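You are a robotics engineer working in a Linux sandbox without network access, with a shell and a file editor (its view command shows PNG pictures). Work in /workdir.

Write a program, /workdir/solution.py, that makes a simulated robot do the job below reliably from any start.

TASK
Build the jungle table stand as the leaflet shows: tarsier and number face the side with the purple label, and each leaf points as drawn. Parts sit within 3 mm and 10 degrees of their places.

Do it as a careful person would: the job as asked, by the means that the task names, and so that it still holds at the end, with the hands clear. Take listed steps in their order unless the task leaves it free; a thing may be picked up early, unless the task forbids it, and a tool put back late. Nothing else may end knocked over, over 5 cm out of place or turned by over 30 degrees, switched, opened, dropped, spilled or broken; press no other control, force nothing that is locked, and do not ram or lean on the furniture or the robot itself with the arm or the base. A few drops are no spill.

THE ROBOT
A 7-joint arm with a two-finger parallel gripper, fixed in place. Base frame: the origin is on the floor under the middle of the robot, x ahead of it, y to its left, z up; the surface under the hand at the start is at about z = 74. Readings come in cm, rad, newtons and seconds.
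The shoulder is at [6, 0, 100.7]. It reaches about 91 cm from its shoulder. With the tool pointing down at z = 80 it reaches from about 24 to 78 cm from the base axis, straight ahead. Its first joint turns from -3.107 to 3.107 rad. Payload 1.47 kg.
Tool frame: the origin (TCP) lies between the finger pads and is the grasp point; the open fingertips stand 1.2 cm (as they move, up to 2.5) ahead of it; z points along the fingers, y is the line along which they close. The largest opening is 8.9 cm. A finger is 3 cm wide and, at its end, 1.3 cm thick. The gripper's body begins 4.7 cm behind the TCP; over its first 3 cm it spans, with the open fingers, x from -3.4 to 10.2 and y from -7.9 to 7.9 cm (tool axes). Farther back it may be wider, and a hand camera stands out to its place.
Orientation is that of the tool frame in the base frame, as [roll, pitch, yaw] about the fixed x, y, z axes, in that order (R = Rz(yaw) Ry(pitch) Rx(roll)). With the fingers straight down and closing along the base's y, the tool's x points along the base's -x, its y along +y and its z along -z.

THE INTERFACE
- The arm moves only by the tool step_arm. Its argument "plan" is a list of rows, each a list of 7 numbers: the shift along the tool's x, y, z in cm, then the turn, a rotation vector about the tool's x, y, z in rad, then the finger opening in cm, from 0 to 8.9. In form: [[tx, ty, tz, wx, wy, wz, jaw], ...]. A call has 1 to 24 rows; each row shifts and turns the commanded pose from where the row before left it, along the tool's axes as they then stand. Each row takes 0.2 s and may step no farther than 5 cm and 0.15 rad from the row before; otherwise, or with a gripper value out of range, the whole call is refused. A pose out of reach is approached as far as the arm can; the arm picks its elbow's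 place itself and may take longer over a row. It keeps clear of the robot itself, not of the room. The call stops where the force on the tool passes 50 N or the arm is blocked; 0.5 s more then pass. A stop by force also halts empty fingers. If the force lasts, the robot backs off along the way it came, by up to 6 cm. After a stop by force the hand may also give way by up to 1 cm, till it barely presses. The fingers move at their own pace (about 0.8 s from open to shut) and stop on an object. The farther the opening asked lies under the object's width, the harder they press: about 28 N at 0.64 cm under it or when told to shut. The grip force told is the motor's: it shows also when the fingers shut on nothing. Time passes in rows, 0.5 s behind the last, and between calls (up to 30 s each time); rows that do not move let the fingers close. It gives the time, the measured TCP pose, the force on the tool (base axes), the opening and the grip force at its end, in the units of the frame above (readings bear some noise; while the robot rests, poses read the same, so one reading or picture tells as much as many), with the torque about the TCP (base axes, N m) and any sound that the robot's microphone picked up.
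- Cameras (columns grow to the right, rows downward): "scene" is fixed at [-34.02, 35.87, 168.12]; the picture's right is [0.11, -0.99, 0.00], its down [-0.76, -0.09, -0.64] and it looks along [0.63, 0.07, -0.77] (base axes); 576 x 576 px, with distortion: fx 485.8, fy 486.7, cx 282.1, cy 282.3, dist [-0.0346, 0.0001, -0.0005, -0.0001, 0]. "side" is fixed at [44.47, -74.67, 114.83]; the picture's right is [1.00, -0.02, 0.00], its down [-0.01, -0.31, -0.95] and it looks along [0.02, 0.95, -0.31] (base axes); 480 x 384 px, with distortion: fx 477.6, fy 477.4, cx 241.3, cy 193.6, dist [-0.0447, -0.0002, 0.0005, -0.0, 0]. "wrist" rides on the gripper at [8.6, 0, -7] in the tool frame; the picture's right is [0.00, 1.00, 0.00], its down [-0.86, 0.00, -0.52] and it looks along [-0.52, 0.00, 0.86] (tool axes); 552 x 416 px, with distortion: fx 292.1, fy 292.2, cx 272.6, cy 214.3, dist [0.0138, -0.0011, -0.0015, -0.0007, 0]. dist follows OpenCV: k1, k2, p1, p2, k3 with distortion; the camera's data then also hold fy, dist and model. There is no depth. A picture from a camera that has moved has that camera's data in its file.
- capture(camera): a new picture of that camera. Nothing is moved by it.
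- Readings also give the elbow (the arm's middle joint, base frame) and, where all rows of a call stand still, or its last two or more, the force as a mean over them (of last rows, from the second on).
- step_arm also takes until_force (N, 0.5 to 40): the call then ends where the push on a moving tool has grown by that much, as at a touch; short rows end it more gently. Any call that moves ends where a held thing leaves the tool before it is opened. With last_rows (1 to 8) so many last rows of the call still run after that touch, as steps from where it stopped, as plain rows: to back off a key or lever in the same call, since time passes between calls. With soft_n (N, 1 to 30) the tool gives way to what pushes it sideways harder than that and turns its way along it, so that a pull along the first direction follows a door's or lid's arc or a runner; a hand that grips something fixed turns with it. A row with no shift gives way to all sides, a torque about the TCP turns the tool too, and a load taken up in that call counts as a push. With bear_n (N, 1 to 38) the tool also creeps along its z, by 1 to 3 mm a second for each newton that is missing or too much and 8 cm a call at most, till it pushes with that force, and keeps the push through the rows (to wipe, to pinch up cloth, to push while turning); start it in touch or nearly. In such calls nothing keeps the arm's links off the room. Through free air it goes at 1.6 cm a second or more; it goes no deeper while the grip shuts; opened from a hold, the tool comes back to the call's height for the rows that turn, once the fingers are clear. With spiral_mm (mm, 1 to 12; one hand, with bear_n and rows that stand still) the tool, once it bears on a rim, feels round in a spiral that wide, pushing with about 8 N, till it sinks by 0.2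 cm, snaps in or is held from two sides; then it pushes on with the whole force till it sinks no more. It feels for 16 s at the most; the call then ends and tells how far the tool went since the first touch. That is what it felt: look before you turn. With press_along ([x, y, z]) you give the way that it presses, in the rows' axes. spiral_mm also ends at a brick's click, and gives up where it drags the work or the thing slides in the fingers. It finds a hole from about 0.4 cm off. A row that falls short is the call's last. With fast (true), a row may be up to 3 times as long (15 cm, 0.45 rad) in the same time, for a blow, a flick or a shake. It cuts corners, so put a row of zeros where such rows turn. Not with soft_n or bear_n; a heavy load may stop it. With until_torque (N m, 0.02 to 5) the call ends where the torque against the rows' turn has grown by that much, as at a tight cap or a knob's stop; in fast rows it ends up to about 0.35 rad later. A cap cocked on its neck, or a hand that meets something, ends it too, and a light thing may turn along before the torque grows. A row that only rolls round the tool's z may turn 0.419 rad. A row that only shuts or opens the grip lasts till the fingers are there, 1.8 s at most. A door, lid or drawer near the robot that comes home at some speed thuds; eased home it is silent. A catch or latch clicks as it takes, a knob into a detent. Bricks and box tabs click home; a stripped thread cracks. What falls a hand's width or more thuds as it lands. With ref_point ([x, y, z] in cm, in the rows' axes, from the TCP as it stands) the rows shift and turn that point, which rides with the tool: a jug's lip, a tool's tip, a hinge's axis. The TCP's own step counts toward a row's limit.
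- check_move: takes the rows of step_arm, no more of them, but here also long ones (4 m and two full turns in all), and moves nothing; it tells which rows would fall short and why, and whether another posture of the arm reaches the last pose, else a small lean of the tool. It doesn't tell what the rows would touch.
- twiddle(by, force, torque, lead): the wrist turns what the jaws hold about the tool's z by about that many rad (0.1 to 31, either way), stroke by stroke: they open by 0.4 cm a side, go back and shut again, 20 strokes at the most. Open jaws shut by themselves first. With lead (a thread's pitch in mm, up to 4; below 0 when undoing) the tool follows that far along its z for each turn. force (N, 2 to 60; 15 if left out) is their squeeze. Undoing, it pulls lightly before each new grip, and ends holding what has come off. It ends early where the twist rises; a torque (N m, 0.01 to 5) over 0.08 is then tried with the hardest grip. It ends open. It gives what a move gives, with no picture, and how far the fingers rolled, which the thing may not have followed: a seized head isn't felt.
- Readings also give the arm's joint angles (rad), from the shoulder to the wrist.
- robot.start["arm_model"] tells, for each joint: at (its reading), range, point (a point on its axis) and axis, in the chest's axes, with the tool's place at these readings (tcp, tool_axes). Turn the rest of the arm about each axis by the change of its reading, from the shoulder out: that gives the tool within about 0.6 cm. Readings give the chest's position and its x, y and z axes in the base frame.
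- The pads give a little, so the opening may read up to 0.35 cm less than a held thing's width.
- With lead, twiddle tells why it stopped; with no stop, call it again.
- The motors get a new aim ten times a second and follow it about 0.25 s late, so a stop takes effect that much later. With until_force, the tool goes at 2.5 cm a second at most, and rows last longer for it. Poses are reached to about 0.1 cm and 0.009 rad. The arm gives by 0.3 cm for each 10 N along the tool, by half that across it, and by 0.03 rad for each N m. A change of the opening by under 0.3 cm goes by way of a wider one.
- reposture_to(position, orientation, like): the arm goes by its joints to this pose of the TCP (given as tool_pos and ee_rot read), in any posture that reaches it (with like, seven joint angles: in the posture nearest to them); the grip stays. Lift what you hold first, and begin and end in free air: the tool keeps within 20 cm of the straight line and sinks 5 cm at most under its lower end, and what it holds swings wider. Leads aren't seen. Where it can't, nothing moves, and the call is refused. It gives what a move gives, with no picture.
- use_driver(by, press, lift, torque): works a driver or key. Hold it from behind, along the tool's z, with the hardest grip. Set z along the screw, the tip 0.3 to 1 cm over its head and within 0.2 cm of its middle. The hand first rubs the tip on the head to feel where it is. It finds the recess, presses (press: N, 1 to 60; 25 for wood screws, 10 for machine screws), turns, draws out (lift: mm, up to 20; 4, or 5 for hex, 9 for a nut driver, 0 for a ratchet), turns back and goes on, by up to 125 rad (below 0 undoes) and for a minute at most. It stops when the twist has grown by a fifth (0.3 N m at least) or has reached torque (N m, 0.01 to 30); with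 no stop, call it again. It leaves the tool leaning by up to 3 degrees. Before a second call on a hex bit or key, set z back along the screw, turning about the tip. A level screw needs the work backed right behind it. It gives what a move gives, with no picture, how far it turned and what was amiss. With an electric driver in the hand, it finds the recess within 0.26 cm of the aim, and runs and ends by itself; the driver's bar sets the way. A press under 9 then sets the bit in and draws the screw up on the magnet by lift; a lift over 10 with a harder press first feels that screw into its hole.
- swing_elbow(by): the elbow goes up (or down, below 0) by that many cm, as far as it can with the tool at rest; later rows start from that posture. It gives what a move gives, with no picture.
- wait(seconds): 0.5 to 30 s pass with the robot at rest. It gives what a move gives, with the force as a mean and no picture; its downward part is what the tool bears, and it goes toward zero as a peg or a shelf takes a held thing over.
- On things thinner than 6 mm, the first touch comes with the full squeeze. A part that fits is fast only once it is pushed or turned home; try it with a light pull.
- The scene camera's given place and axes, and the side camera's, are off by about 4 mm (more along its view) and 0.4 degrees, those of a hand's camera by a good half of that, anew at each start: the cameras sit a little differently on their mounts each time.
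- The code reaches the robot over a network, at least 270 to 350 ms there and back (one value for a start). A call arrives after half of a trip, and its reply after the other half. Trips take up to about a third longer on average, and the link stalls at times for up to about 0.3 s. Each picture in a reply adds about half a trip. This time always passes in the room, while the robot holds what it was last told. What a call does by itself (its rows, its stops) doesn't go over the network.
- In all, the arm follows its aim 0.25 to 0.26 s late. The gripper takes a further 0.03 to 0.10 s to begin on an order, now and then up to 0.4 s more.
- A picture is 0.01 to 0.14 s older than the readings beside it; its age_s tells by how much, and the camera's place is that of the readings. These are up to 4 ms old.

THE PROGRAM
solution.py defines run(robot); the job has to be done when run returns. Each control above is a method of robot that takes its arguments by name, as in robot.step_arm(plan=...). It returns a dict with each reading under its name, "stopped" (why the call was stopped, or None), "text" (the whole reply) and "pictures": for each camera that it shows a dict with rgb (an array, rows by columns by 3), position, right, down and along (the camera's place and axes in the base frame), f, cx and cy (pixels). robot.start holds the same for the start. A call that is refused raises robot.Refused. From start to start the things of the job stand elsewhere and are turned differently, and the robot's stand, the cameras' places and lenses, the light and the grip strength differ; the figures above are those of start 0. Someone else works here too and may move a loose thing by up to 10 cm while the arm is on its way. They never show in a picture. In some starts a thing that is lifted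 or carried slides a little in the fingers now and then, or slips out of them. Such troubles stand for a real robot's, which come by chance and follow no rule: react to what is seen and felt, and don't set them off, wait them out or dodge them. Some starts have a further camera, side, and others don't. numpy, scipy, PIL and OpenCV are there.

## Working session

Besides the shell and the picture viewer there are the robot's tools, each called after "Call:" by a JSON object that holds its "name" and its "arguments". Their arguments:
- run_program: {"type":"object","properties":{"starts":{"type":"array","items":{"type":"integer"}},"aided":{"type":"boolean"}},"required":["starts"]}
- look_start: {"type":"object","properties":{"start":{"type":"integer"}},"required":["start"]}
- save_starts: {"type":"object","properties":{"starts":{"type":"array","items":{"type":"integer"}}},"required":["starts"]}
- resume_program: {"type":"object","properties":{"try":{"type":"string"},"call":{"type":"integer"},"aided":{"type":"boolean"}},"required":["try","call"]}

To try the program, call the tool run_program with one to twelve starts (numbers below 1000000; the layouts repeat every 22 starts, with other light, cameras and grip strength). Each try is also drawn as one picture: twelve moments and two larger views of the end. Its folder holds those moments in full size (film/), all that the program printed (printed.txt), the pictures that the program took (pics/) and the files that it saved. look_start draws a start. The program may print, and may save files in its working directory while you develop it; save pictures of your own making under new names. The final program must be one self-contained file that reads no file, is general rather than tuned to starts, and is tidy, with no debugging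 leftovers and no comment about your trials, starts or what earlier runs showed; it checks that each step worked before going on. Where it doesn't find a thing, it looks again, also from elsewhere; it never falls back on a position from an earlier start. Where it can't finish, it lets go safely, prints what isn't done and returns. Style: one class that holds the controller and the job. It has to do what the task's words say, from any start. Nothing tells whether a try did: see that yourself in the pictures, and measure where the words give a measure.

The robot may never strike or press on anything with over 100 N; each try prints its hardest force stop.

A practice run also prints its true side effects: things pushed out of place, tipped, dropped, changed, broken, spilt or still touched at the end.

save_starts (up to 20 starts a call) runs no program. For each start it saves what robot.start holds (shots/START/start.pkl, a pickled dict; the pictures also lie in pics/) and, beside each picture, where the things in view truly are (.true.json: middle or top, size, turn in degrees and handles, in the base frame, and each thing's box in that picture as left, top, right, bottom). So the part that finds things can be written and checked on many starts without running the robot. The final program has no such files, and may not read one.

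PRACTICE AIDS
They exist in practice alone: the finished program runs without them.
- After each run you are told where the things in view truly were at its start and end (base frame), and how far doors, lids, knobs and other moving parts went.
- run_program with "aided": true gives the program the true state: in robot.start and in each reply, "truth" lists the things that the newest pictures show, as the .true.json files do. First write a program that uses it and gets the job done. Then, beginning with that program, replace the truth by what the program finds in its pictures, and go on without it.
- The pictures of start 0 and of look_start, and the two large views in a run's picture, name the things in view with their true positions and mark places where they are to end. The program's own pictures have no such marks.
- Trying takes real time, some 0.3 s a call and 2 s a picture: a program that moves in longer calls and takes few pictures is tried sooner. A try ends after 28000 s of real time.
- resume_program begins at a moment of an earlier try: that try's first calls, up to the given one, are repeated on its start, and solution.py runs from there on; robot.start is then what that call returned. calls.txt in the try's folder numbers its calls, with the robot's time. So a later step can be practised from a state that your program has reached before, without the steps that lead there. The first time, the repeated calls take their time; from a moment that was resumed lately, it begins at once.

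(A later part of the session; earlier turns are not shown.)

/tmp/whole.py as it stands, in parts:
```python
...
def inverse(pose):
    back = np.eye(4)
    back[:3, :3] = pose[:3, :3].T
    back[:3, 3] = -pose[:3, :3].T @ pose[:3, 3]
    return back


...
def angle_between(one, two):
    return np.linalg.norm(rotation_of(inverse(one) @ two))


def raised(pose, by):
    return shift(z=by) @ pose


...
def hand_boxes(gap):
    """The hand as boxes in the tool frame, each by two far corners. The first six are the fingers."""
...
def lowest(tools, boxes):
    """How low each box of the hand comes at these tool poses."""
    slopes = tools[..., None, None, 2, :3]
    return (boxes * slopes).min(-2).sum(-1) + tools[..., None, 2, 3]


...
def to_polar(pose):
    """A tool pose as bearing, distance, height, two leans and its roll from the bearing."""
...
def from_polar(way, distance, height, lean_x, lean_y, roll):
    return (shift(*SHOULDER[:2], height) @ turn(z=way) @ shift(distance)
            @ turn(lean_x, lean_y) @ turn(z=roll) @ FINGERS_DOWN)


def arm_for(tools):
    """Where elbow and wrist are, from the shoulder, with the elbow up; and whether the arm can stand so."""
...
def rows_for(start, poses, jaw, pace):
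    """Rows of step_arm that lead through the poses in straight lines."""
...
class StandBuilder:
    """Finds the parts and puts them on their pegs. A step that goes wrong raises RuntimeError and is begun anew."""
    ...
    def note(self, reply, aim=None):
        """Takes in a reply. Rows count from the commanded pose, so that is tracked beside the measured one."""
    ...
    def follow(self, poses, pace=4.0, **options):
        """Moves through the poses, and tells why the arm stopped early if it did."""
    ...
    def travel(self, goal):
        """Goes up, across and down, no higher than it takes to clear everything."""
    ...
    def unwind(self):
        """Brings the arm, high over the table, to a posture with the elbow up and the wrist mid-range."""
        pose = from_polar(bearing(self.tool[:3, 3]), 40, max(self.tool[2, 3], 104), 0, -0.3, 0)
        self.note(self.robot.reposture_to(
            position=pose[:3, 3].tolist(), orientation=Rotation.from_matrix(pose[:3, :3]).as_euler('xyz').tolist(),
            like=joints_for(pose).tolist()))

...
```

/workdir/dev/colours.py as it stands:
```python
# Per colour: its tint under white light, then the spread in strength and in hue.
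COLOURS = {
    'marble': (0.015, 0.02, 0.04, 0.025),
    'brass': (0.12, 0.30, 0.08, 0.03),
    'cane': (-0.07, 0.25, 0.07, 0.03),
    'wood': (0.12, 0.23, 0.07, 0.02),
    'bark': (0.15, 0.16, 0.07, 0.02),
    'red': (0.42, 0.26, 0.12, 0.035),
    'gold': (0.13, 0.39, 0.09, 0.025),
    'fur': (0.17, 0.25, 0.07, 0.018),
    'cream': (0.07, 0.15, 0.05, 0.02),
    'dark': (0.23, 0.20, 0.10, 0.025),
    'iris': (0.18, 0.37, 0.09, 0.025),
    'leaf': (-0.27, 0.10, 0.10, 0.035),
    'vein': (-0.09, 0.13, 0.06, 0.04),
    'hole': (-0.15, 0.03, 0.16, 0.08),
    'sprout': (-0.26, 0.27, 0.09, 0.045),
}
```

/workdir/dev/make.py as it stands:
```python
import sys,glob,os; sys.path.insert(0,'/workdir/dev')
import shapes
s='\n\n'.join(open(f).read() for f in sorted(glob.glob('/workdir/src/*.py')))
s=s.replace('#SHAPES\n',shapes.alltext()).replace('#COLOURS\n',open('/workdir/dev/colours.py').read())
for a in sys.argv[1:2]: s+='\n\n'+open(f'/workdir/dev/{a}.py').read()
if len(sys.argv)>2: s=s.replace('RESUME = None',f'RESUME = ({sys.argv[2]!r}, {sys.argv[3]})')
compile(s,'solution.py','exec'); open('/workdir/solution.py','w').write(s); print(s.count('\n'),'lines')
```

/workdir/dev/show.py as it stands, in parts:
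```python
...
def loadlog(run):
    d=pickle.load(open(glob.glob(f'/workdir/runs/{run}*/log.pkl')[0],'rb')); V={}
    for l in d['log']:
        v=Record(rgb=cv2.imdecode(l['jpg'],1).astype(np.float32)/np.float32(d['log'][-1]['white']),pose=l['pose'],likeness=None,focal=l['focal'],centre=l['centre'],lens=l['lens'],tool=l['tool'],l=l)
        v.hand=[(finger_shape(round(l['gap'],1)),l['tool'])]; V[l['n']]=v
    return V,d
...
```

Call:
{"name": "run_program", "arguments": {"starts": [1,5]}}

```text
start 1: the program ran to its end; ended at 486 s after 162 calls; force stops 0; side effects: none; picture: runs/020_start1/film.png
truly, at the start (base frame, cm): marble plinth middle [40.6, -4.5, 75.8], turned -3.0 degrees; bamboo cane middle [60.5, 37.4, 77.9], turned -93.0 degrees; bamboo cane middle [65.1, -5.9, 77.9], turned 87.0 degrees; bamboo cane middle [54.8, 39.5, 77.9], turned 5.0 degrees; bamboo cane middle [52.2, -20.0, 77.9], turned 137.0 degrees; bamboo cane middle [49.8, -15.0, 77.9], turned -68.0 degrees; bamboo leaf middle [51.2, 24.2, 76.0], turned -117.0 degrees; bamboo leaf middle [42.0, 24.7, 75.9], turned -90.0 degrees; bamboo leaf middle [34.0, 24.7, 75.9], turned -90.0 degrees; leaf crown middle [48.5, 9.0, 77.6], turned -154.0 degrees; number sign middle [69.4, -24.9, 77.8], turned -32.0 degrees; tree stump middle [51.1, -35.0, 76.4], turned 159.0 degrees; tarsier body middle [69.5, -48.0, 76.8], turned -87.0 degrees; tarsier head middle [59.4, -18.6, 76.4], turned -14.0 degrees; tarsier ear middle [71.2, -13.8, 75.5], turned -116.0 degrees; tarsier ear middle [45.6, -19.5, 75.5], turned -5.0 degrees
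truly, at the end (base frame, cm): marble plinth middle [40.6, -4.5, 75.8], turned -3.0 degrees; bamboo cane middle [60.5, 37.4, 77.9], turned -93.0 degrees; bamboo cane middle [65.1, -5.9, 77.9], turned 87.0 degrees; bamboo cane middle [54.8, 39.5, 77.9], turned 5.0 degrees; bamboo cane middle [52.2, -20.0, 77.9], turned 137.0 degrees; bamboo cane middle [49.8, -15.0, 77.9], turned -68.0 degrees; bamboo leaf middle [51.2, 24.2, 76.0], turned -117.0 degrees; bamboo leaf middle [42.0, 24.7, 75.9], turned -90.0 degrees; bamboo leaf middle [34.0, 24.7, 75.9], turned -90.0 degrees; leaf crown middle [48.5, 9.0, 77.6], turned -154.0 degrees; number sign middle [69.4, -24.9, 77.8], turned -32.0 degrees; tree stump middle [40.6, -3.4, 78.1], turned 178.0 degrees; tarsier body middle [69.5, -48.0, 76.8], turned -87.0 degrees; tarsier head middle [59.4, -18.6, 76.4], turned -14.0 degrees; tarsier ear middle [71.2, -13.8, 75.5], turned -116.0 degrees; tarsier ear middle [45.6, -19.5, 75.5], turned -5.0 degrees
and [-0.01 -0.01 -0.01] [0. 0. 0.] m0.45
[213s p29] press left 0.05 [0.01 0.03] [-0.1  1.2 -0.2]
[216s p30] check [-0.   -0.03  0.04] [ 0.  -0.2 -0.2] m0.69 True True
[216s p30] ===== left flower call 91
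[228s p32] measured flower 0.72 [ 36.96 -19.32  74.03] yaw 23 tilt 0 loose 16
[228s p32] grip w2.8 cost 0.28 [0.   0.   3.67] pitch 0 q [-0.05 -0.22 -0.43  2.55 -0.13  0.79 -1.39]
[245s p33] gap 2.8 28.4
[253s p34] held [0.02 0.03 0.01] [ 0.1 -1.   0.2] m0.69 | [0.06 0.02 0.03] [ 0.2 -1.8 -0.1] m0.71 gap 2.8
[253s p34] stand [ 0.01 -0.    0.01] [0.2 0.  0. ] m0.49
[258s p34] press left 0.01 [-0.05 -0.02] [-0.7  0.6  0.5]
[261s p35] check [-0.01 -0.04 -0.02] [ 0.3 -0.1 -0.1] m0.83 True True
[261s p35] ===== right flower call 110
[279s p37] measured flower 0.74 [ 62.07 -59.24  73.94] yaw 57 tilt 1 loose 15
[279s p37] aside flower 0
[279s p37] grip w2.8 cost 2.35 [0.15 0.27 3.74] pitch 30 q [-0.74  0.78 -0.07  1.55  0.2   0.12 -0.14]
[300s p38] gap 0.0 22.6
right flower: the fingers did not close on the flower as they should
[304s p38] ===== right flower call 124
[328s p42] measured flower 0.75 [ 69.62 -64.64  73.96] yaw -6 tilt 0 loose 15
[328s p42] measured flower 0.75 [ 69.62 -64.64  73.96] yaw -6 tilt 0 loose 15
[328s p42] aside flower 0
right flower: the flower cannot be gripped where it is
[344s p42] ===== right flower call 135
[354s p44] measured flower 0.74 [ 69.63 -64.65  73.97] yaw -5 tilt 0 loose 15
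[354s p44] aside flower 0
right flower: the flower cannot be gripped where it is
[372s p44] ===== right flower call 140
[383s p46] measured flower 0.76 [ 69.68 -64.65  74.04] yaw 52 tilt 1 loose 15
[383s p46] aside flower 0
right flower: the flower cannot be gripped where it is
[400s p46] ===== right flower call 145
right flower: the arm fell short of its goal (None)
[406s p46] ===== right flower call 147
[414s p48] measured flower 0.74 [ 69.65 -64.65  73.97] yaw 55 tilt 1 loose 15
[414s p48] aside flower 0
right flower: the flower cannot be gripped where it is
[432s p48] ===== right flower call 152
[441s p50] measured flower 0.74 [ 69.62 -64.63  73.97] yaw 54 tilt 0 loose 15
[441s p50] aside flower 0
right flower: the flower cannot be gripped where it is
[458s p50] ===== right flower call 157
[469s p52] measured flower 0.75 [ 69.63 -64.63  73.95] yaw 55 tilt 0 loose 15
[469s p52] aside flower 0
right flower: the flower cannot be gripped where it is
[486s p52] END 2 cpu 177 wall 581 {'reposture_to': 2, 'step_arm': 227, 'capture': 85, 'swing_elbow': 37}

start 5: the program ran to its end; ended at 1311 s after 528 calls; force stops 0; side effects: none; picture: runs/020_start5/film.png
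truly, at the start (base frame, cm): marble plinth middle [38.5, 33.6, 75.8], turned -45.0 degrees; bamboo cane middle [14.3, 54.4, 78.4], turned -179.0 degrees; bamboo cane middle [21.4, 65.7, 78.4], turned 168.0 degrees; bamboo cane middle [53.4, 34.0, 77.9], turned 8.0 degrees; bamboo cane middle [46.3, 49.0, 77.9], turned -83.0 degrees; bamboo cane middle [-1.2, 46.9, 77.9], turned 108.0 degrees; bamboo leaf middle [30.0, 55.0, 75.1], turned -57.0 degrees; bamboo leaf middle [13.5, 74.1, 74.6], turned 56.0 degrees; bamboo leaf middle [6.6, 48.6, 75.9], turned -45.0 degrees; leaf crown middle [20.2, 47.9, 77.6], turned 57.0 degrees; number sign middle [60.0, 3.4, 78.3], turned -76.0 degrees; tree stump middle [33.0, 17.6, 75.9], turned -74.0 degrees; tarsier body middle [82.8, 8.7, 76.8], turned 63.0 degrees; tarsier head middle [70.1, 18.7, 76.9], turned -17.0 degrees; tarsier ear middle [56.4, 22.0, 76.0], turned 127.0 degrees; tarsier ear middle [42.3, 42.4, 75.5], turned 170.0 degrees
truly, at the end (base frame, cm): marble plinth middle [38.5, 33.6, 75.8], turned -45.0 degrees; bamboo cane middle [34.3, 40.6, 86.5], turned 135.0 degrees; bamboo cane middle [45.7, 29.3, 86.5], turned 135.0 degrees; bamboo cane middle [34.3, 40.7, 80.1], turned 135.0 degrees; bamboo cane middle [45.6, 29.3, 80.1], turned -135.0 degrees; bamboo cane middle [34.4, 40.6, 92.9], turned 45.0 degrees; bamboo leaf middle [32.0, 43.0, 82.8], turned 135.0 degrees; bamboo leaf middle [36.6, 43.0, 89.2], turned 45.0 degrees; bamboo leaf middle [48.0, 27.1, 82.8], turned -45.0 degrees; leaf crown middle [34.4, 40.7, 97.3], turned 45.0 degrees; number sign middle [45.7, 29.3, 91.6], turned -45.0 degrees; tree stump middle [39.4, 34.4, 78.1], turned -44.0 degrees; tarsier body middle [39.8,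 34.8, 81.4], turned -44.0 degrees; tarsier head middle [39.4, 34.3, 85.2], turned -44.0 degrees; tarsier ear middle [40.5, 33.3, 88.3], turned -44.0 degrees; tarsier ear middle [38.4, 35.4, 88.3], turned -45.0 degrees
l 443
[1134s p125] measured leaf 0.68 [ 58.   -11.8   74.51] yaw -4 tilt 22 loose 4
[1134s p125] grip w2.7 cost 2.42 [-0.34  0.    2.6 ] pitch 10 q [-0.27  0.45  0.09  1.81 -0.05  0.89 -1.52]
[1152s p126] gap 2.69 24.4
[1160s p127] held [ 0.06 -0.04  0.04] [-0.2 -0.6  1. ] m0.65 | [ 0.07 -0.04  0.07] [-0.2 -0.8  1. ] m0.66 gap 2.69
[1160s p127] stand [ 0.02 -0.02  0.06] [ 0.1  0.3 -0.5] m0.54 m0.00
[1160s p127]   seat [ 0.  0. -0.] [ 0.  0. -0.]
[1167s p127] press left 0.00 [0.08 0.17] [0.1 0.4 1.5]
[1170s p128] check [-0.03 -0.01 -0.01] [0.1 0.3 0.1] m0.68 True True
[1170s p128] ===== top left cane call 463
[1183s p130] measured cane 0.77 [-1.15 46.87 73.97] yaw 109 tilt 0 loose 3
[1183s p130] grip w1.0 cost 0.04 [0.   0.   7.84] pitch 0 q [ 0.74  0.31  1.01  2.19 -0.37  0.82  0.27]
[1194s p131] gap 1.01 24.1
[1201s p132] held [0.09 0.01 0.  ] [ 0.3 -0.4 -0.1] m0.70 | [0.11 0.02 0.03] [ 0.7 -0.4 -1.1] m0.71 gap 1.01
[1201s p132] stand [0.   0.02 0.06] [-0.1  0.1  0.1] m0.57 m0.55
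[1201s p132]   seat [0.04 0.03 0.  ] [ 0.  0. -0.]
[1208s p132] press left -0.05 [-0.01  0.05] [-0.2  0.1  0.7]
[1210s p133] check [ 0.04 -0.    0.04] [-0.1  0.5 -0.1] m0.72 True True
[1210s p133] ===== sign call 483
[1224s p135] measured sign 0.79 [60.01  3.36 74.56] yaw 104 tilt 1 loose 2
[1224s p135] grip w0.8 cost 0.28 [-0.   -0.    7.08] pitch 0 q [-0.49  0.43  0.61  1.9  -0.31  0.9  -1.37]
[1242s p136] gap 0.79 24.1
[1249s p137] held [0.01 0.   0.  ] [-0.1 -0.  -0.4] m0.58 | [-0.05  0.01  0.15] [-0.  -0.4 -0.4] m0.60 gap 0.79
[1249s p137] stand [-0.02 -0.01 -0.  ] [0.1 0.2 0.2] m0.61 m0.71
[1249s p137]   seat [ 0.06 -0.02  0.  ] [0.  0.  0.1]
[1255s p137] press left 0.01 [-0.02  0.02] [-0.7  0.6  1. ]
[1258s p138] check [ 0.07 -0.04 -0.06] [ 0.2 -0.7  0.2] m0.65 True True
[1258s p138] ===== crown call 505
[1275s p140] measured crown 0.88 [20.19 47.94 74.46] yaw 57 tilt 0 loose 1
[1275s p140] grip w3.7 cost 0.11 [-0.    0.    6.21] pitch 0 q [ 0.5   0.33  0.86  2.05 -0.32  0.9  -1.31]
[1291s p141] gap 3.59 23.2
[1297s p142] held [ 0.05 -0.02  0.02] [-0.4 -0.  -0.1] m0.51 | [0.08 0.   0.08] [-0.5  0.1 -0.2] m0.51 gap 3.59
[1297s p142] stand [-0.03 -0.03  0.01] [-0.1  0.1 -0.3] m0.58 m0.72
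[1297s p142]   seat [0.08 0.01 0.  ] [ 0.   0.  -0.1]
[1304s p142] press left -0.04 [0.03 0.1 ] [ 0.  -0.3  0.2]
[1307s p143] check [ 0.04  0.09 -0.04] [0.3 0.6 0. ] m0.61 True True
[1310s p143] END 17 cpu 327 wall 1432 {'reposture_to': 2, 'step_arm': 807, 'capture': 218, 'swing_elbow': 29}
```

View /workdir/runs/020_start5/film.png

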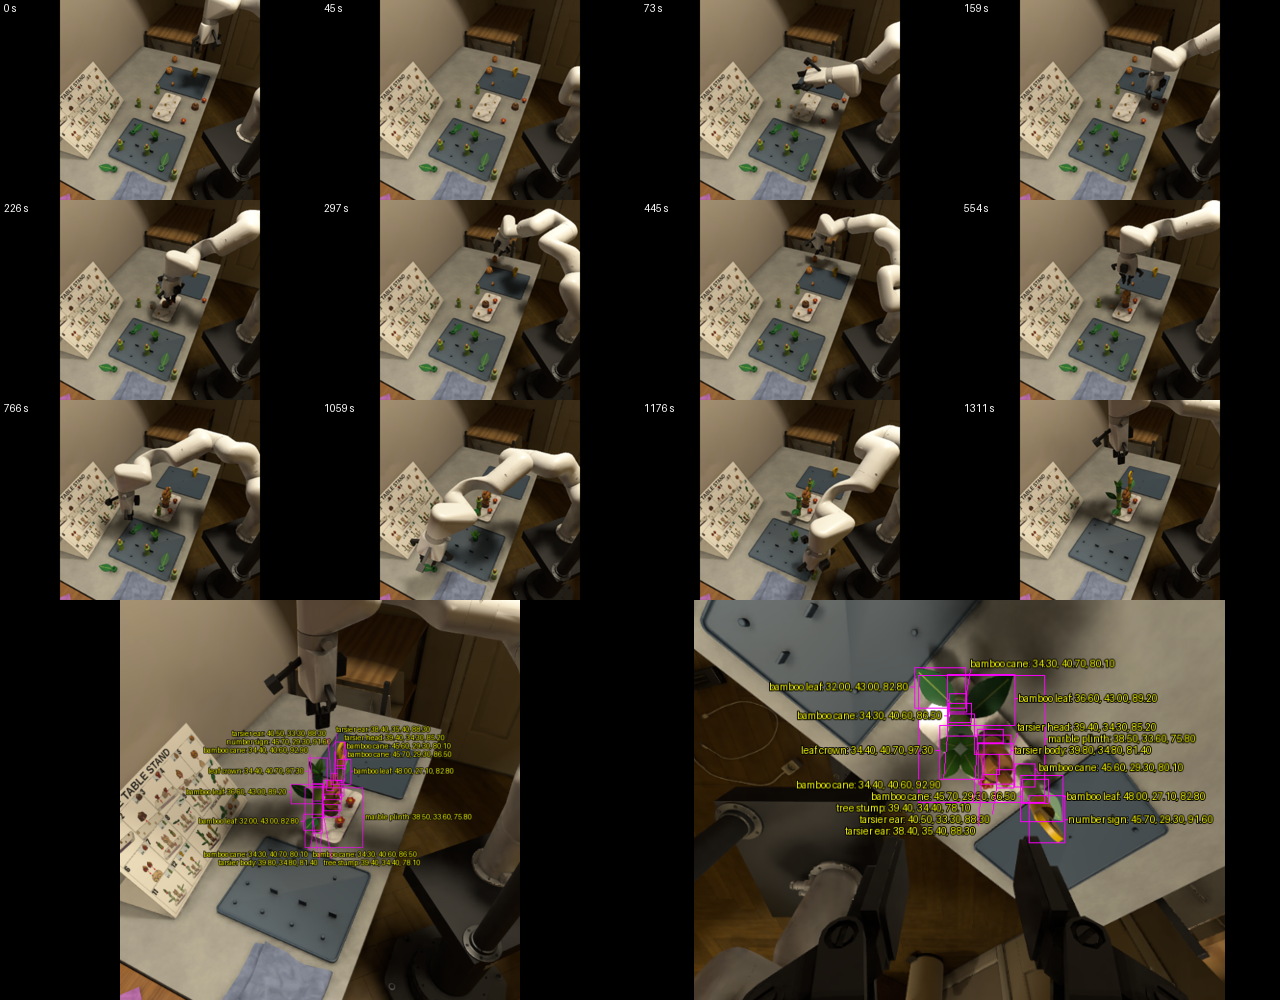

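```bash
cd /workdir; cat v/mock.txt | cut -c1-330; grep -v "held \|stand \[\|seat \[\|gap \|True True\|=====\|measured\|grip w" runs/020_start5/printed.txt | cut -c1-160 | head -70
```

```text
S0: 17/17 pics 85 rows 2665 cpu 57 | ear(w1.2 c3.5 L20>20) leaf(w2.7 c2.1 L18>0) leaf(w2.7 c3.1 L10>10) cane(w1.0 c2.5 L20>20) leaf(w2.7 c3.5 L9>30)
S1: 17/17 pics 93 rows 2838 cpu 70 | *flower(w2.8 c2.3 L31>30) *body(w4.6 c2.5 L20>20) ear(w1.2 c2.1 L0>0) leaf(w2.7 c4.2 L0>0) leaf(w2.7 c2.2 L0>0) leaf(w2.7 c2.3 L2>0)
S2: 17/17 pics 93 rows 3014 cpu 67 | *head(w5.6 c2.3 L10>10) ear(w1.2 c4.1 L20>20) leaf(w2.7 c2.6 L21>0) leaf(w2.7 c2.8 L4>10) *leaf(w2.7 c4.8 L30>11) leaf(w2.7 c3.1 L0>0)
S3: 17/17 pics 97 rows 3110 cpu 71 | *ear(w2.1 c3.2 L40>1)t90 *ear(w1.4 c5.6 L60>33) *leaf(w3.8 c2.4 L0>1) leaf(w2.7 c4.3 L10>10) leaf(w2.7 c4.1 L28>10) leaf(w2.7 c2.5 L11>10)
S4: 17/17 pics 85 rows 2602 cpu 45 | leaf(w2.7 c2.5 L21>0) leaf(w2.7 c3.2 L31>10) leaf(w2.7 c2.3 L0>0)
S5: 17/17 pics 97 rows 3019 cpu 72 | *body(w4.6 c2.4 L20>20) ear(w1.2 c3.1 L0>0) leaf(w2.7 c2.5 L21>0) *leaf(w3.8 c2.1 L0>0) leaf(w2.7 c3.2 L10>10) *leaf(w2.7 c3.7 L9>30)
S6: 17/17 pics 97 rows 3153 cpu 75 | *head(w4.8 c2.1 L20>20) *ear(w2.3 c3.4 L20>20) *leaf(w3.8 c2.2 L0>0) leaf(w2.7 c2.3 L0>0) leaf(w2.7 c3.1 L12>0) leaf(w2.7 c2.8 L0>0) sign(w0.8 c2.1 L30>30)
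S7: 17/17 pics 89 rows 2803 cpu 61 | *head(w5.2 c2.0 L20>20) leaf(w2.7 c2.6 L7>10) leaf(w2.7 c2.4 L21>0) leaf(w2.7 c2.5 L11>10)
S8: 17/17 pics 93 rows 2918 cpu 66 | *sign(w0.8 c1.1 L20>20) leaf(w2.7 c3.2 L10>10) leaf(w2.7 c3.1 L10>10) leaf(w2.7 c2.2 L0>0) *cane(w2.7 c2.3 L30>30)
S9: 17/17 pics 101 rows 3356 cpu 76 | *cane(w1.0 c0.2 L0>0) *body(w4.6 c2.6 L30>30) *head(w5.5 c3.0 L40>40) ear(w1.2 c2.4 L10>10) leaf(w2.7 c2.3 L7>0) leaf(w2.7 c2.9 L2>0) leaf(w2.7 c3.5 L1>20) *cane(w2.7 c2.5 L30>30)
S10: 17/17 pics 85 rows 2674 cpu 44 | leaf(w2.7 c2.6 L11>10) leaf(w2.7 c3.8 L0>0) leaf(w2.7 c2.8 L11>10)
S11: 17/17 pics 93 rows 2939 cpu 68 | *head(w5.2 c1.6 L10>10) leaf(w2.7 c3.0 L31>10) leaf(w2.7 c2.5 L0>0) leaf(w2.7 c2.5 L11>10) *cane(w2.7 c2.2 L30>30)
S12: 17/17 pics 89 rows 2799 cpu 45 | leaf(w2.7 c2.5 L21>0) leaf(w2.7 c2.5 L11>10) leaf(w2.7 c2.2 L0>0) *sign(w0.8 c2.5 L40>40)
S13: 17/17 pics 89 rows 2747 cpu 49 | *head(w5.5 c1.8 L10>10) ear(w1.2 c2.5 L10>10) leaf(w2.7 c2.5 L21>0) leaf(w2.7 c3.3 L10>10) leaf(w2.7 c4.0 L9>30)
S14: 17/17 pics 85 rows 2594 cpu 43 | ear(w1.2 c3.0 L10>10) leaf(w2.7 c2.6 L17>0) leaf(w2.7 c2.4 L0>0) leaf(w2.7 c2.3 L7>0)
S15: 17/17 pics 85 rows 2626 cpu 41 | leaf(w2.7 c2.5 L11>10) leaf(w2.7 c2.5 L21>0) leaf(w2.7 c2.3 L6>10)
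S16: 17/17 pics 89 rows 2816 cpu 49 | *head(w5.2 c1.7 L10>10) leaf(w2.7 c2.7 L9>10) leaf(w2.7 c2.5 L0>0) leaf(w2.7 c3.4 L0>0)
S17: 17/17 pics 93 rows 2893 cpu 59 | *ear(w2.3 c3.0 L20>20) leaf(w2.7 c3.2 L17>10) *leaf(w2.7 c1.5 L21>0) leaf(w2.7 c3.9 L0>0) leaf(w2.7 c2.2 L0>0)
S18: 17/17 pics 97 rows 2996 cpu 78 | *stump(w4.3 c4.1 L50>50) flower(w2.8 c2.8 L20>20) *head(w5.6 c1.7 L10>10) *leaf(w2.7 c1.5 L21>0) leaf(w2.7 c4.2 L0>0) leaf(w2.7 c2.2 L17>0) leaf(w2.7 c2.4 L4>0)
S19: 17/17 pics 101 rows 3217 cpu 75 | flower(w2.8 c2.5 L20>20) *ear(w2.1 c4.6 L40>40) *leaf(w2.7 c1.9 L21>0) *leaf(w2.7 c1.5 L21>0) leaf(w2.7 c3.0 L10>10) *cane(w2.7 c2.1 L20>20) leaf(w2.7 c2.4 L21>0)
S20: 17/17 pics 97 rows 3067 cpu 69 | *flower(w3.0 c3.4 L40>40) *flower(w2.8 c2.3 L30>30) ear(w1.2 c4.1 L20>20) leaf(w2.7 c3.3 L31>10) leaf(w2.7 c2.3 L0>0) *leaf(w3.8 c4.9 L20>5) leaf(w2.7 c3.2 L0>0)
left flower: the hand has no room at the peg
left flower: the hand has no room at the peg
left flower: the hand has no room at the peg
left flower: the hand has no room at the peg
left flower: the hand has no room at the peg
left flower: the hand has no room at the peg
left flower: the hand has no room at the peg
left flower: the hand has no room at the peg
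S21: 1/17 pics 21 rows 547 cpu 58 | 
[123s p24] mount [-0.2  0.1 -0.5] [ 0.2  0.  -0. ] plinth [38.56 33.54 74.  ] -45.1
[123s p24] parts leaf0.92@12,71 body0.90@83,8 leaf0.90@28,58 ear0.90@42,42 head0.87@70,19 ear0.86@56,22 cane0.86@46,49 crown0.85@20,48 sign0.85@60,3 cane0.85@53
[190s p28] press left 0.01 [0.05 0.03] [0.  0.4 0.4]
[232s p33] press left 0.03 [0.02 0.04] [ 0.   0.8 -0.4]
[277s p38] press left 1.13 [ 0.02 -0.03] [0.4 0.1 0.9]
[284s p39] press left 0.04 [-0.    0.03] [ 0.3 -0.5  0.9]
body: the body is not where it was
[381s p55] new body 0.93 [83.14  8.45 74.28] tilt 0
[425s p57] aside body 0
[460s p58] set down [71.51 -6.26 74.  ] tilt 0
[468s p59] STOP stopped in row 8: the force on the tool changed by as much as was aske [0.3 0.2 0.8] [71.87, -6.42, 77.6]
[511s p63] press left 0.03 [0.01 0.06] [-0.4  0.9  0.9]
[551s p68] press left 0.06 [ 0.01 -0.01] [ 0.7 -0.5  0.5]
[605s p73] press left 0.03 [-0.03 -0.03] [-0.2  0.7  0. ]
[661s p78] press left -0.02 [0.09 0.01] [ 0.7 -0.1  0.5]
[710s p83] press left 0.02 [0.05 0.01] [-1.3  0.7  0.8]
[756s p88] press left -0.01 [-0.01  0.01] [ 0.4 -0.5  1.3]
[815s p93] press left -0.05 [0.01 0.04] [ 0.6  0.8 -0.3]
[833s p96] aside leaf 0
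[854s p97] set down [58.16 43.84 74.  ] tilt 0
[864s p98] STOP stopped in row 7: the force on the tool changed by as much as was aske [ 0.3 -0.4 -0.3] [53.89, 42.64, 77.03]
[919s p102] press left 0.03 [0.07 0.05] [ 0.1 -1.1  0.7]
[958s p107] press left -0.06 [-0.    0.04] [ 0.1 -0.8  1.1]
[1002s p112] press left -0.03 [0.08 0.09] [ 0.1 -0.2  0.8]
[1018s p115] aside leaf 0
[1041s p116] bump [ 0.   -0.7  -0.3   0.    0.02  0.01] None
back leaf: the fingers met something beside the leaf
[1052s p118] aside leaf 0
[1073s p119] bump [ 0.    0.7   0.5  -0.02 -0.01  0.02] None
back leaf: the fingers met something beside the leaf
[1086s p121] aside leaf 0
[1105s p122] set down [ 57.74 -11.76  74.  ] tilt 0
[1120s p123] STOP stopped in row 8: the force on the tool changed by as much as was aske [-1.   0.2  0.3] [57.69, -11.72, 77.03]
[1167s p127] press left 0.00 [0.08 0.17] [0.1 0.4 1.5]
[1208s p132] press left -0.05 [-0.01  0.05] [-0.2  0.1  0.7]
[1255s p137] press left 0.01 [-0.02  0.02] [-0.7  0.6  1. ]
[1304s p142] press left -0.04 [0.03 0.1 ] [ 0.  -0.3  0.2]
[1310s p143] END 17 cpu 327 wall 1432 {'reposture_to': 2, 'step_arm': 807, 'capture': 218, 'swing_elbow': 29}
```

```bash
cd /workdir && grep -n "flower" runs/018_start1/printed.txt runs/017_start1/printed.txt | cut -c1-170 | head -20; cd dev; python3 - <<'E'
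from show import *
for run,n in (('020_start1',38),('019_start5',37),('020_start5',37)):
    V,d=loadlog(run); T=V[n].tool
    print(run,T[:3,3].round(1),'x heading',np.degrees(np.arctan2(T[1,0],T[0,0])).round(),'y heading',np.degrees(np.arctan2(T[1,1],T[0,1])).round(),'gap',V[n].l['gap'])
E
grep -n "" ../runs/020_start1/calls.txt | sed -n 112,126p; ls ../runs/020_start1/film
```

```text
runs/018_start1/printed.txt:2:[130s p24] parts leaf0.90@53,27 leaf0.90@42,28 sign0.86@69,-25 stump0.86@51,-35 leaf0.85@34,28 cane0.83@65,-6 cane0.79@55,39 cane0.77@50,-15
runs/018_start1/printed.txt:11:[204s p29] ===== left flower
runs/018_start1/printed.txt:12:[215s p31] measured flower 0.66 [ 36.95 -19.3   74.03] yaw 23 tilt 0 loose 16
runs/018_start1/printed.txt:19:[248s p34] ===== right flower
runs/018_start1/printed.txt:20:[267s p36] measured flower 0.70 [ 62.06 -59.25  74.  ] yaw -3 tilt 1 loose 15
runs/018_start1/printed.txt:25:[298s p37] ===== right flower
runs/018_start1/printed.txt:26:[309s p39] measured flower 0.83 [62.88  3.88 74.06] yaw 60 tilt 0 loose 15
runs/017_start1/printed.txt:2:[125s p24] parts leaf0.90@53,27 leaf0.89@42,28 sign0.86@69,-25 stump0.86@51,-35 leaf0.80@34,28 cane0.79@65,-6 body0.75@69,-48 flower0.72@62,
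runs/017_start1/printed.txt:11:[212s p29] ===== left flower
runs/017_start1/printed.txt:12:[223s p31] measured flower 0.68 [ 36.97 -19.31  74.08] yaw 23 tilt 0 loose 17
runs/017_start1/printed.txt:19:[276s p34] ===== right flower
runs/017_start1/printed.txt:20:[294s p36] measured flower 0.70 [ 62.09 -59.24  74.02] yaw 56 tilt 2 loose 16
runs/017_start1/printed.txt:23:right flower: the fingers did not close on the flower as they should
runs/017_start1/printed.txt:24:[329s p37] ===== right flower
runs/017_start1/printed.txt:25:right flower: the flower is not where it was
runs/017_start1/printed.txt:26:[395s p41] ===== right flower
runs/017_start1/printed.txt:27:[407s p43] measured flower 0.81 [ 53.88 -58.76  74.05] yaw -3 tilt 0 loose 17
020_start1 [ 61.8 -58.9  86.3] x heading -64.0 y heading -153.0 gap 3.96
019_start5 [35.1 10.1 85.8] x heading 25.0 y heading -65.0 gap 3.99
020_start5 [35.1 10.1 85.9] x heading 25.0 y heading -65.0 gap 3.98
112:112 270.8 s step_arm
113:113 272.5 s step_arm
114:114 272.9 s capture
115:115 274.4 s swing_elbow
116:116 278.9 s step_arm
117:117 279.4 s capture
118:118 290.1 s step_arm
119:119 292.8 s step_arm
120:120 293.1 s capture
121:121 298.4 s step_arm
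122:122 300.2 s step_arm
123:123 301.9 s step_arm
124:124 303.6 s step_arm
125:125 308.6 s step_arm
126:126 310.3 s step_arm
00_0s.png
01_21s.png
02_48s.png
03_67s.png
04_96s.png
05_122s.png
06_175s.png
07_223s.png
08_268s.png
09_328s.png
10_433s.png
11_486s.png
```

```bash
cd /workdir && grep -n "body" runs/020_start5/printed.txt | cut -c1-150 | head -12; sed -n '/back leaf call/,/top left cane call/p' runs/020_start5/printed.txt | cut -c1-170 | head -32; cd dev; python3 show.py 020_start5 "[41,42,56,57,116,119]" c
```

```text
2:[123s p24] parts leaf0.92@12,71 body0.90@83,8 leaf0.90@28,58 ear0.90@42,42 head0.87@70,19 ear0.86@56,22 cane0.86@46,49 crown0.85@20,48 sign0.85@60,3
30:[287s p40] ===== body call 121
31:body: the body is not where it was
32:[317s p42] ===== body call 129
33:[381s p55] new body 0.93 [83.14  8.45 74.28] tilt 0
34:[425s p57] measured body 0.57 [83.26  8.38 74.05] yaw 63 tilt 0 loose 14
35:[425s p57] aside body 0
41:[471s p59] ===== body call 175
42:[485s p61] measured body 0.70 [71.52 -6.29 74.02] yaw 63 tilt 0 loose 14
[1005s p113] ===== back leaf call 399
[1018s p115] measured leaf 0.87 [11.52 71.1  74.49] yaw 56 tilt 21 loose 4
[1018s p115] aside leaf 0
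[1018s p115] grip w2.7 cost 3.74 [-0.16  0.    3.13] pitch 30 q [ 1.11  0.76  0.6   1.39 -0.58  0.8  -0.67]
[1041s p116] bump [ 0.   -0.7  -0.3   0.    0.02  0.01] None
back leaf: the fingers met something beside the leaf
[1043s p116] ===== back leaf call 412
[1052s p118] measured leaf 0.85 [11.52 71.08 74.51] yaw 56 tilt 21 loose 4
[1052s p118] aside leaf 0
[1052s p118] grip w2.7 cost 3.74 [-0.16  0.    3.13] pitch 30 q [ 1.16  0.74  0.52  1.38 -0.52  0.78 -0.7 ]
[1073s p119] bump [ 0.    0.7   0.5  -0.02 -0.01  0.02] None
back leaf: the fingers met something beside the leaf
[1075s p119] ===== back leaf call 425
[1086s p121] measured leaf 0.92 [11.54 71.12 74.51] yaw 56 tilt 21 loose 4
[1086s p121] aside leaf 0
[1086s p121] grip w2.7 cost 3.77 [-0.16  0.    3.13] pitch 30 q [ 1.33  0.77  0.19  1.35 -0.19  0.69  0.1 ]
[1103s p122] gap 2.66 23.8
[1105s p122] set down [ 57.74 -11.76  74.  ] tilt 0
[1115s p123] held [ 0.07 -0.03  0.03] [-0.2 -0.6  0.2] m0.65 | [ 0.07 -0.03  0.1 ] [-0.5 -0.   0.1] m0.66 gap 2.66
[1120s p123] STOP stopped in row 8: the force on the tool changed by as much as was aske [-1.   0.2  0.3] [57.69, -11.72, 77.03]
[1123s p123] ===== back leaf call 443
[1134s p125] measured leaf 0.68 [ 58.   -11.8   74.51] yaw -4 tilt 22 loose 4
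[1134s p125] grip w2.7 cost 2.42 [-0.34  0.    2.6 ] pitch 10 q [-0.27  0.45  0.09  1.81 -0.05  0.89 -1.52]
[1152s p126] gap 2.69 24.4
[1160s p127] held [ 0.06 -0.04  0.04] [-0.2 -0.6  1. ] m0.65 | [ 0.07 -0.04  0.07] [-0.2 -0.8  1. ] m0.66 gap 2.69
[1160s p127] stand [ 0.02 -0.02  0.06] [ 0.1  0.3 -0.5] m0.54 m0.00
[1160s p127]   seat [ 0.  0. -0.] [ 0.  0. -0.]
[1167s p127] press left 0.00 [0.08 0.17] [0.1 0.4 1.5]
[1170s p128] check [-0.03 -0.01 -0.01] [0.1 0.3 0.1] m0.68 True True
[1170s p128] ===== top left cane call 463
```

View /workdir/v/a.jpg

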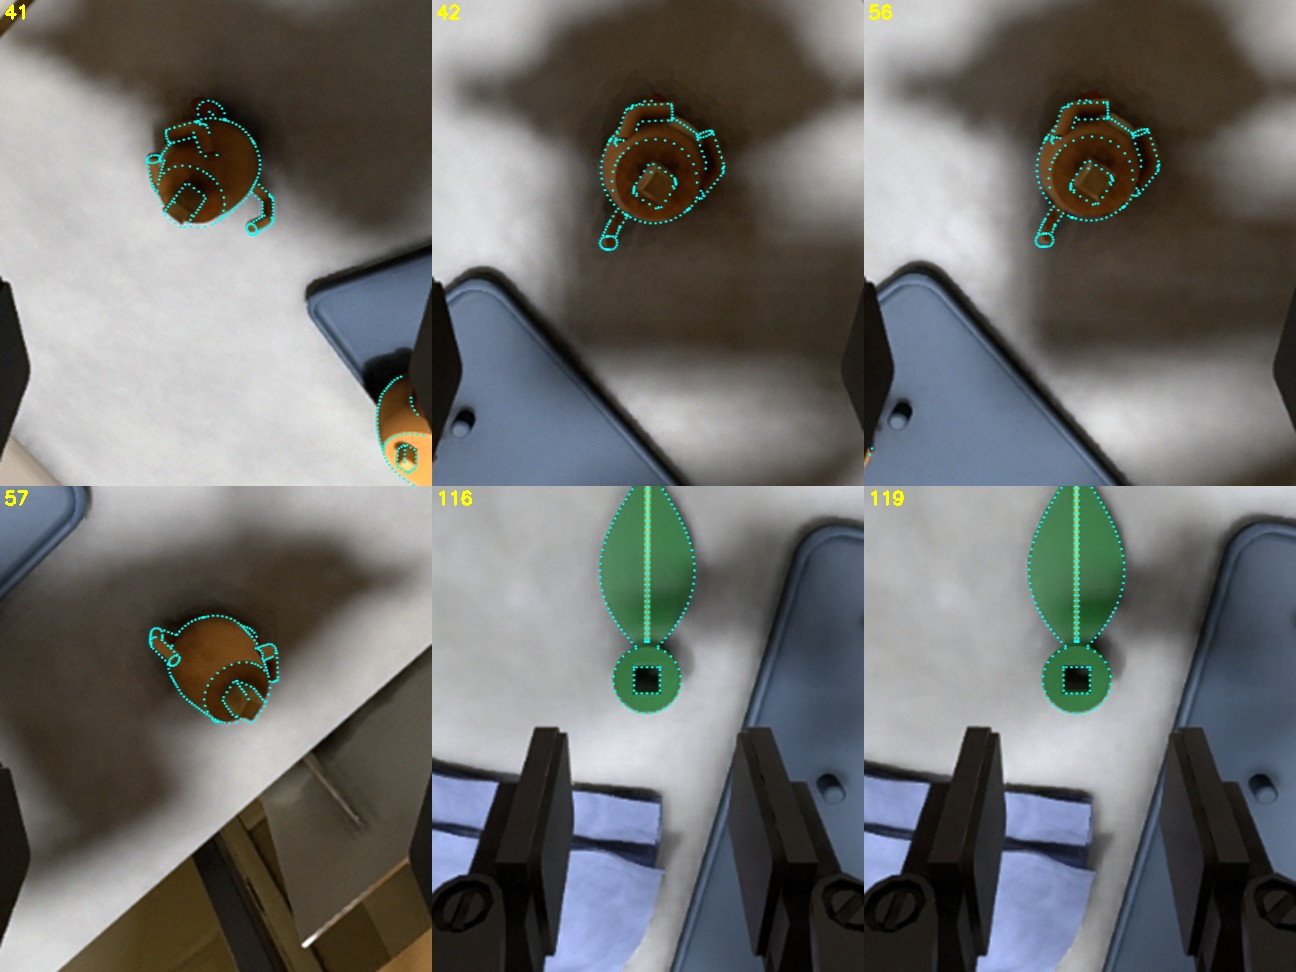

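```bash
cd /workdir && cat > dev/x_reach.py <<'E'
np.set_printoptions(precision=2, suppress=True, linewidth=160)
from scipy.optimize import brentq
def at_span(way,z,lean,span,roll=0):
    r=brentq(lambda r: arm_for(from_polar(way,r,z,0,-lean,roll)).span-span,50,110); return from_polar(way,r,z,0,-lean,roll)
def run(robot):
    s=StandBuilder(robot); s.unwind(); way=np.radians(-75)
    s.travel(from_polar(way,55,95,0,-.2,0))
    for swing in (0,-6):
      for lean in (.15,.95):
        s.travel(at_span(way,90,lean,58))
        s.note(robot.swing_elbow(by=swing or 20)); print('swing',swing,'lean',lean,np.array(s.joints))
        for span in (62,63,63.5,63.9,64.3,64.6,64.85):
            g=at_span(way,90,lean,span)
            c=robot.check_move(plan=[r.numbers for r in rows_for(s.aim,[g],s.jaw,1.0)])
            st=s.follow([g],pace=1.0,until_force=5)
            print(span,f'r {to_polar(g)[1]:.1f} miss',(inverse(g)@s.tool)[:3,3],f'{angle_between(g,s.tool):.3f}',st,np.array(s.joints)[1:6],c['text'][:110].replace('\n',' '))
E
python3 dev/make.py x_reach; cd dev; python3 - <<'E'
from show import *
V,d=loadlog('020_start5')
for n in (116,119,122):
    T=V[n].tool; print(to_polar(T).round(2),[arm_for(raised(T,-h)).span.round(1) for h in (0,4,8,9.3)], lowest(T,hand_boxes(3.9)).min())
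E
```

```text
1595 lines
[ 1.490e+00  7.219e+01  8.620e+01 -7.000e-02 -1.300e-01 -5.100e-01] [np.float64(62.0), np.float64(61.6), np.float64(61.4), np.float64(61.4)] 83.596348195169
[ 1.490e+00  7.204e+01  8.607e+01 -7.000e-02 -1.400e-01 -5.100e-01] [np.float64(61.8), np.float64(61.4), np.float64(61.2), np.float64(61.2)] 83.46220827218251
[ 1.490e+00  7.219e+01  8.607e+01 -8.000e-02 -1.400e-01 -5.100e-01] [np.float64(62.0), np.float64(61.5), np.float64(61.4), np.float64(61.4)] 83.44843011569282
```

Call:
{"name": "run_program", "arguments": {"starts": [5]}}

```text
start 5: the program ran to its end; ended at 81 s after 69 calls; force stops 0; side effects: none; picture: runs/021_start5/film.png
truly, at the start (base frame, cm): marble plinth middle [38.5, 33.6, 75.8], turned -45.0 degrees; bamboo cane middle [14.3, 54.4, 78.4], turned -179.0 degrees; bamboo cane middle [21.4, 65.7, 78.4], turned 168.0 degrees; bamboo cane middle [53.4, 34.0, 77.9], turned 8.0 degrees; bamboo cane middle [46.3, 49.0, 77.9], turned -83.0 degrees; bamboo cane middle [-1.2, 46.9, 77.9], turned 108.0 degrees; bamboo leaf middle [30.0, 55.0, 75.1], turned -57.0 degrees; bamboo leaf middle [13.5, 74.1, 74.6], turned 56.0 degrees; bamboo leaf middle [6.6, 48.6, 75.9], turned -45.0 degrees; leaf crown middle [20.2, 47.9, 77.6], turned 57.0 degrees; number sign middle [60.0, 3.4, 78.3], turned -76.0 degrees; tree stump middle [33.0, 17.6, 75.9], turned -74.0 degrees; tarsier body middle [82.8, 8.7, 76.8], turned 63.0 degrees; tarsier head middle [70.1, 18.7, 76.9], turned -17.0 degrees; tarsier ear middle [56.4, 22.0, 76.0], turned 127.0 degrees; tarsier ear middle [42.3, 42.4, 75.5], turned 170.0 degrees
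truly, at the end (base frame, cm): marble plinth middle [38.5, 33.6, 75.8], turned -45.0 degrees; bamboo cane middle [14.3, 54.4, 78.4], turned -179.0 degrees; bamboo cane middle [21.4, 65.7, 78.4], turned 168.0 degrees; bamboo cane middle [53.4, 34.0, 77.9], turned 8.0 degrees; bamboo cane middle [46.3, 49.0, 77.9], turned -83.0 degrees; bamboo cane middle [-1.2, 46.9, 77.9], turned 108.0 degrees; bamboo leaf middle [30.0, 55.0, 75.1], turned -57.0 degrees; bamboo leaf middle [13.5, 74.1, 74.6], turned 56.0 degrees; bamboo leaf middle [6.6, 48.6, 75.9], turned -45.0 degrees; leaf crown middle [20.2, 47.9, 77.6], turned 57.0 degrees; number sign middle [60.0, 3.4, 78.3], turned -76.0 degrees; tree stump middle [33.0, 17.6, 75.9], turned -74.0 degrees; tarsier body middle [82.8, 8.7, 76.8], turned 63.0 degrees; tarsier head middle [70.1, 18.7, 76.9], turned -17.0 degrees; tarsier ear middle [56.4, 22.0, 76.0], turned 127.0 degrees; tarsier ear middle [42.3, 42.4, 75.5], turned 170.0 degrees
0.02 0.03] 0.003 None [ 1.12 -0.44  0.59  0.41  1.33] every row is in reach
64.85 r 74.8 miss [-0.01  0.05  0.01] 0.003 None [ 1.2  -0.44  0.43  0.42  1.4 ] every row is in reach
swing 0 lean 0.95 [-1.2   0.94 -0.08  1.28  0.6  -0.04 -0.51]
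62 r 86.5 miss [ 0.03 -0.04 -0.03] 0.004 None [ 1.13 -0.22  0.96  0.56  0.13] every row is in reach
63 r 87.5 miss [-0.03  0.02 -0.04] 0.004 None [ 1.19 -0.25  0.85  0.55  0.18] every row is in reach
63.5 r 88.0 miss [-0.03  0.04 -0.03] 0.006 None [ 1.23 -0.27  0.78  0.53  0.21] every row is in reach
63.9 r 88.4 miss [-0.01 -0.09 -0.05] 0.004 None [ 1.27 -0.28  0.72  0.52  0.24] every row is in reach
64.3 r 88.8 miss [-0.03  0.01  0.05] 0.006 None [ 1.32 -0.28  0.62  0.51  0.28] every row is in reach
64.6 r 89.1 miss [-0.01 -0.06  0.07] 0.005 None [ 1.38 -0.3   0.51  0.49  0.33] every row is in reach
64.85 r 89.3 miss [ 0.07 -0.04 -0.07] 0.002 None [ 1.45 -0.29  0.39  0.42  0.38] every row is in reach
swing -6 lean 0.15 [-0.65  1.01 -1.16  1.27  0.97  1.26 -0.45]
62 r 71.9 miss [-0.02 -0.04 -0.04] 0.004 None [ 1.11 -1.09  0.95  0.97  1.35] every row is in reach
63 r 72.9 miss [-0.09 -0.03 -0.02] 0.004 None [ 1.15 -1.07  0.84  0.97  1.38] every row is in reach
63.5 r 73.4 miss [ 0.02 -0.01 -0.08] 0.004 None [ 1.17 -1.06  0.76  0.97  1.4 ] every row is in reach
63.9 r 73.9 miss [-0.08 -0.    0.07] 0.004 None [ 1.19 -1.05  0.7   0.97  1.41] every row is in reach
64.3 r 74.3 miss [ 0.03 -0.05  0.07] 0.004 None [ 1.22 -1.03  0.6   0.97  1.44] every row is in reach
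64.6 r 74.6 miss [ 0.05  0.02 -0.03] 0.005 None [ 1.25 -1.02  0.5   0.97  1.46] every row is in reach
64.85 r 74.8 miss [-0.11  0.18  0.12] 0.005 None [ 1.28 -1.    0.4   0.96  1.49] every row is in reach
swing -6 lean 0.95 [-0.63  1.39 -1.3   1.19  1.98  0.61 -0.87]
62 r 86.5 miss [-0.05  0.16  0.05] 0.002 None [ 1.48 -1.32  0.87  1.87  0.59] every row is in reach
63 r 87.5 miss [-0.05 -0.   -0.  ] 0.003 None [ 1.51 -1.34  0.76  1.83  0.59] every row is in reach
63.5 r 88.0 miss [ 0.04  0.02 -0.03] 0.003 None [ 1.52 -1.36  0.68  1.8   0.59] every row is in reach
63.9 r 88.4 miss [-0.01  0.04  0.03] 0.003 None [ 1.54 -1.37  0.61  1.78  0.59] every row is in reach
64.3 r 88.8 miss [-0.01 -0.01  0.07] 0.003 None [ 1.56 -1.4   0.5   1.75  0.59] every row is in reach
64.6 r 89.1 miss [ 0.08 -0.13 -0.08] 0.003 None [ 1.58 -1.43  0.4   1.72  0.59] every row is in reach
64.85 r 89.3 miss [-0.04  0.09 -0.16] 0.010 None [ 1.57 -1.34  0.34  1.59  0.55] every row is in reach
```

```bash
cd /workdir && sed -n '400,440p' runs/020_start5/calls.txt | tr '\n' ';'; echo; head -12 runs/021_start5/printed.txt | cut -c1-160; ls runs/020_start5 | head; ls runs/020_start5/pics | tail -3
```

```text
400 1012.1 s step_arm;401 1013.8 s step_arm;402 1014.2 s capture;403 1018.5 s step_arm;404 1019.0 s capture;405 1026.4 s step_arm;406 1027.7 s swing_elbow;407 1032.1 s step_arm;408 1032.5 s capture;409 1037.9 s step_arm;410 1039.4 s step_arm;411 1041.1 s step_arm;412 1042.8 s step_arm;413 1045.4 s step_arm;414 1047.1 s step_arm;415 1047.4 s capture;416 1051.8 s step_arm;417 1052.1 s capture;418 1058.8 s step_arm;419 1060.2 s swing_elbow;420 1064.5 s step_arm;421 1064.8 s capture;422 1070.1 s step_arm;423 1071.6 s step_arm;424 1073.3 s step_arm;425 1074.9 s step_arm;426 1079.1 s step_arm;427 1080.7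 s step_arm;428 1081.1 s capture;429 1086.2 s step_arm;430 1086.6 s capture;431 1093.8 s step_arm;432 1096.7 s step_arm;433 1097.1 s capture;434 1102.1 s step_arm;435 1103.4 s step_arm;436 1105.1 s step_arm;437 1111.3 s step_arm;438 1114.8 s step_arm;439 1115.1 s capture;440 1117.3 s step_arm;
swing 0 lean 0.15 [-0.96  0.73 -0.51  1.32  0.39  1.03 -0.2 ]
62 r 71.9 miss [ 0.09 -0.03 -0.07] 0.003 None [ 0.92 -0.48  0.98  0.41  1.17] every row is in reach
63 r 72.9 miss [-0.06 -0.02  0.08] 0.003 None [ 0.97 -0.47  0.89  0.41  1.21] every row is in reach
63.5 r 73.4 miss [-0.01  0.05  0.02] 0.003 None [ 1.01 -0.46  0.81  0.41  1.24] every row is in reach
63.9 r 73.9 miss [-0.   -0.05 -0.07] 0.004 None [ 1.04 -0.46  0.74  0.41  1.26] every row is in reach
64.3 r 74.3 miss [ 0.   -0.02 -0.05] 0.003 None [ 1.08 -0.45  0.67  0.41  1.3 ] every row is in reach
64.6 r 74.6 miss [0.02 0.02 0.03] 0.003 None [ 1.12 -0.44  0.59  0.41  1.33] every row is in reach
64.85 r 74.8 miss [-0.01  0.05  0.01] 0.003 None [ 1.2  -0.44  0.43  0.42  1.4 ] every row is in reach
swing 0 lean 0.95 [-1.2   0.94 -0.08  1.28  0.6  -0.04 -0.51]
62 r 86.5 miss [ 0.03 -0.04 -0.03] 0.004 None [ 1.13 -0.22  0.96  0.56  0.13] every row is in reach
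63 r 87.5 miss [-0.03  0.02 -0.04] 0.004 None [ 1.19 -0.25  0.85  0.55  0.18] every row is in reach
63.5 r 88.0 miss [-0.03  0.04 -0.03] 0.006 None [ 1.23 -0.27  0.78  0.53  0.21] every row is in reach
calls.txt
film
film.png
log.pkl
pics
printed.txt
solution.py
573_wrist.png
579_wrist.json
579_wrist.png
```

```bash
cd /workdir && cat > solution.py <<'E'
def run(robot):
    print(robot.start['text'])
E
```

```text
(no output)
```

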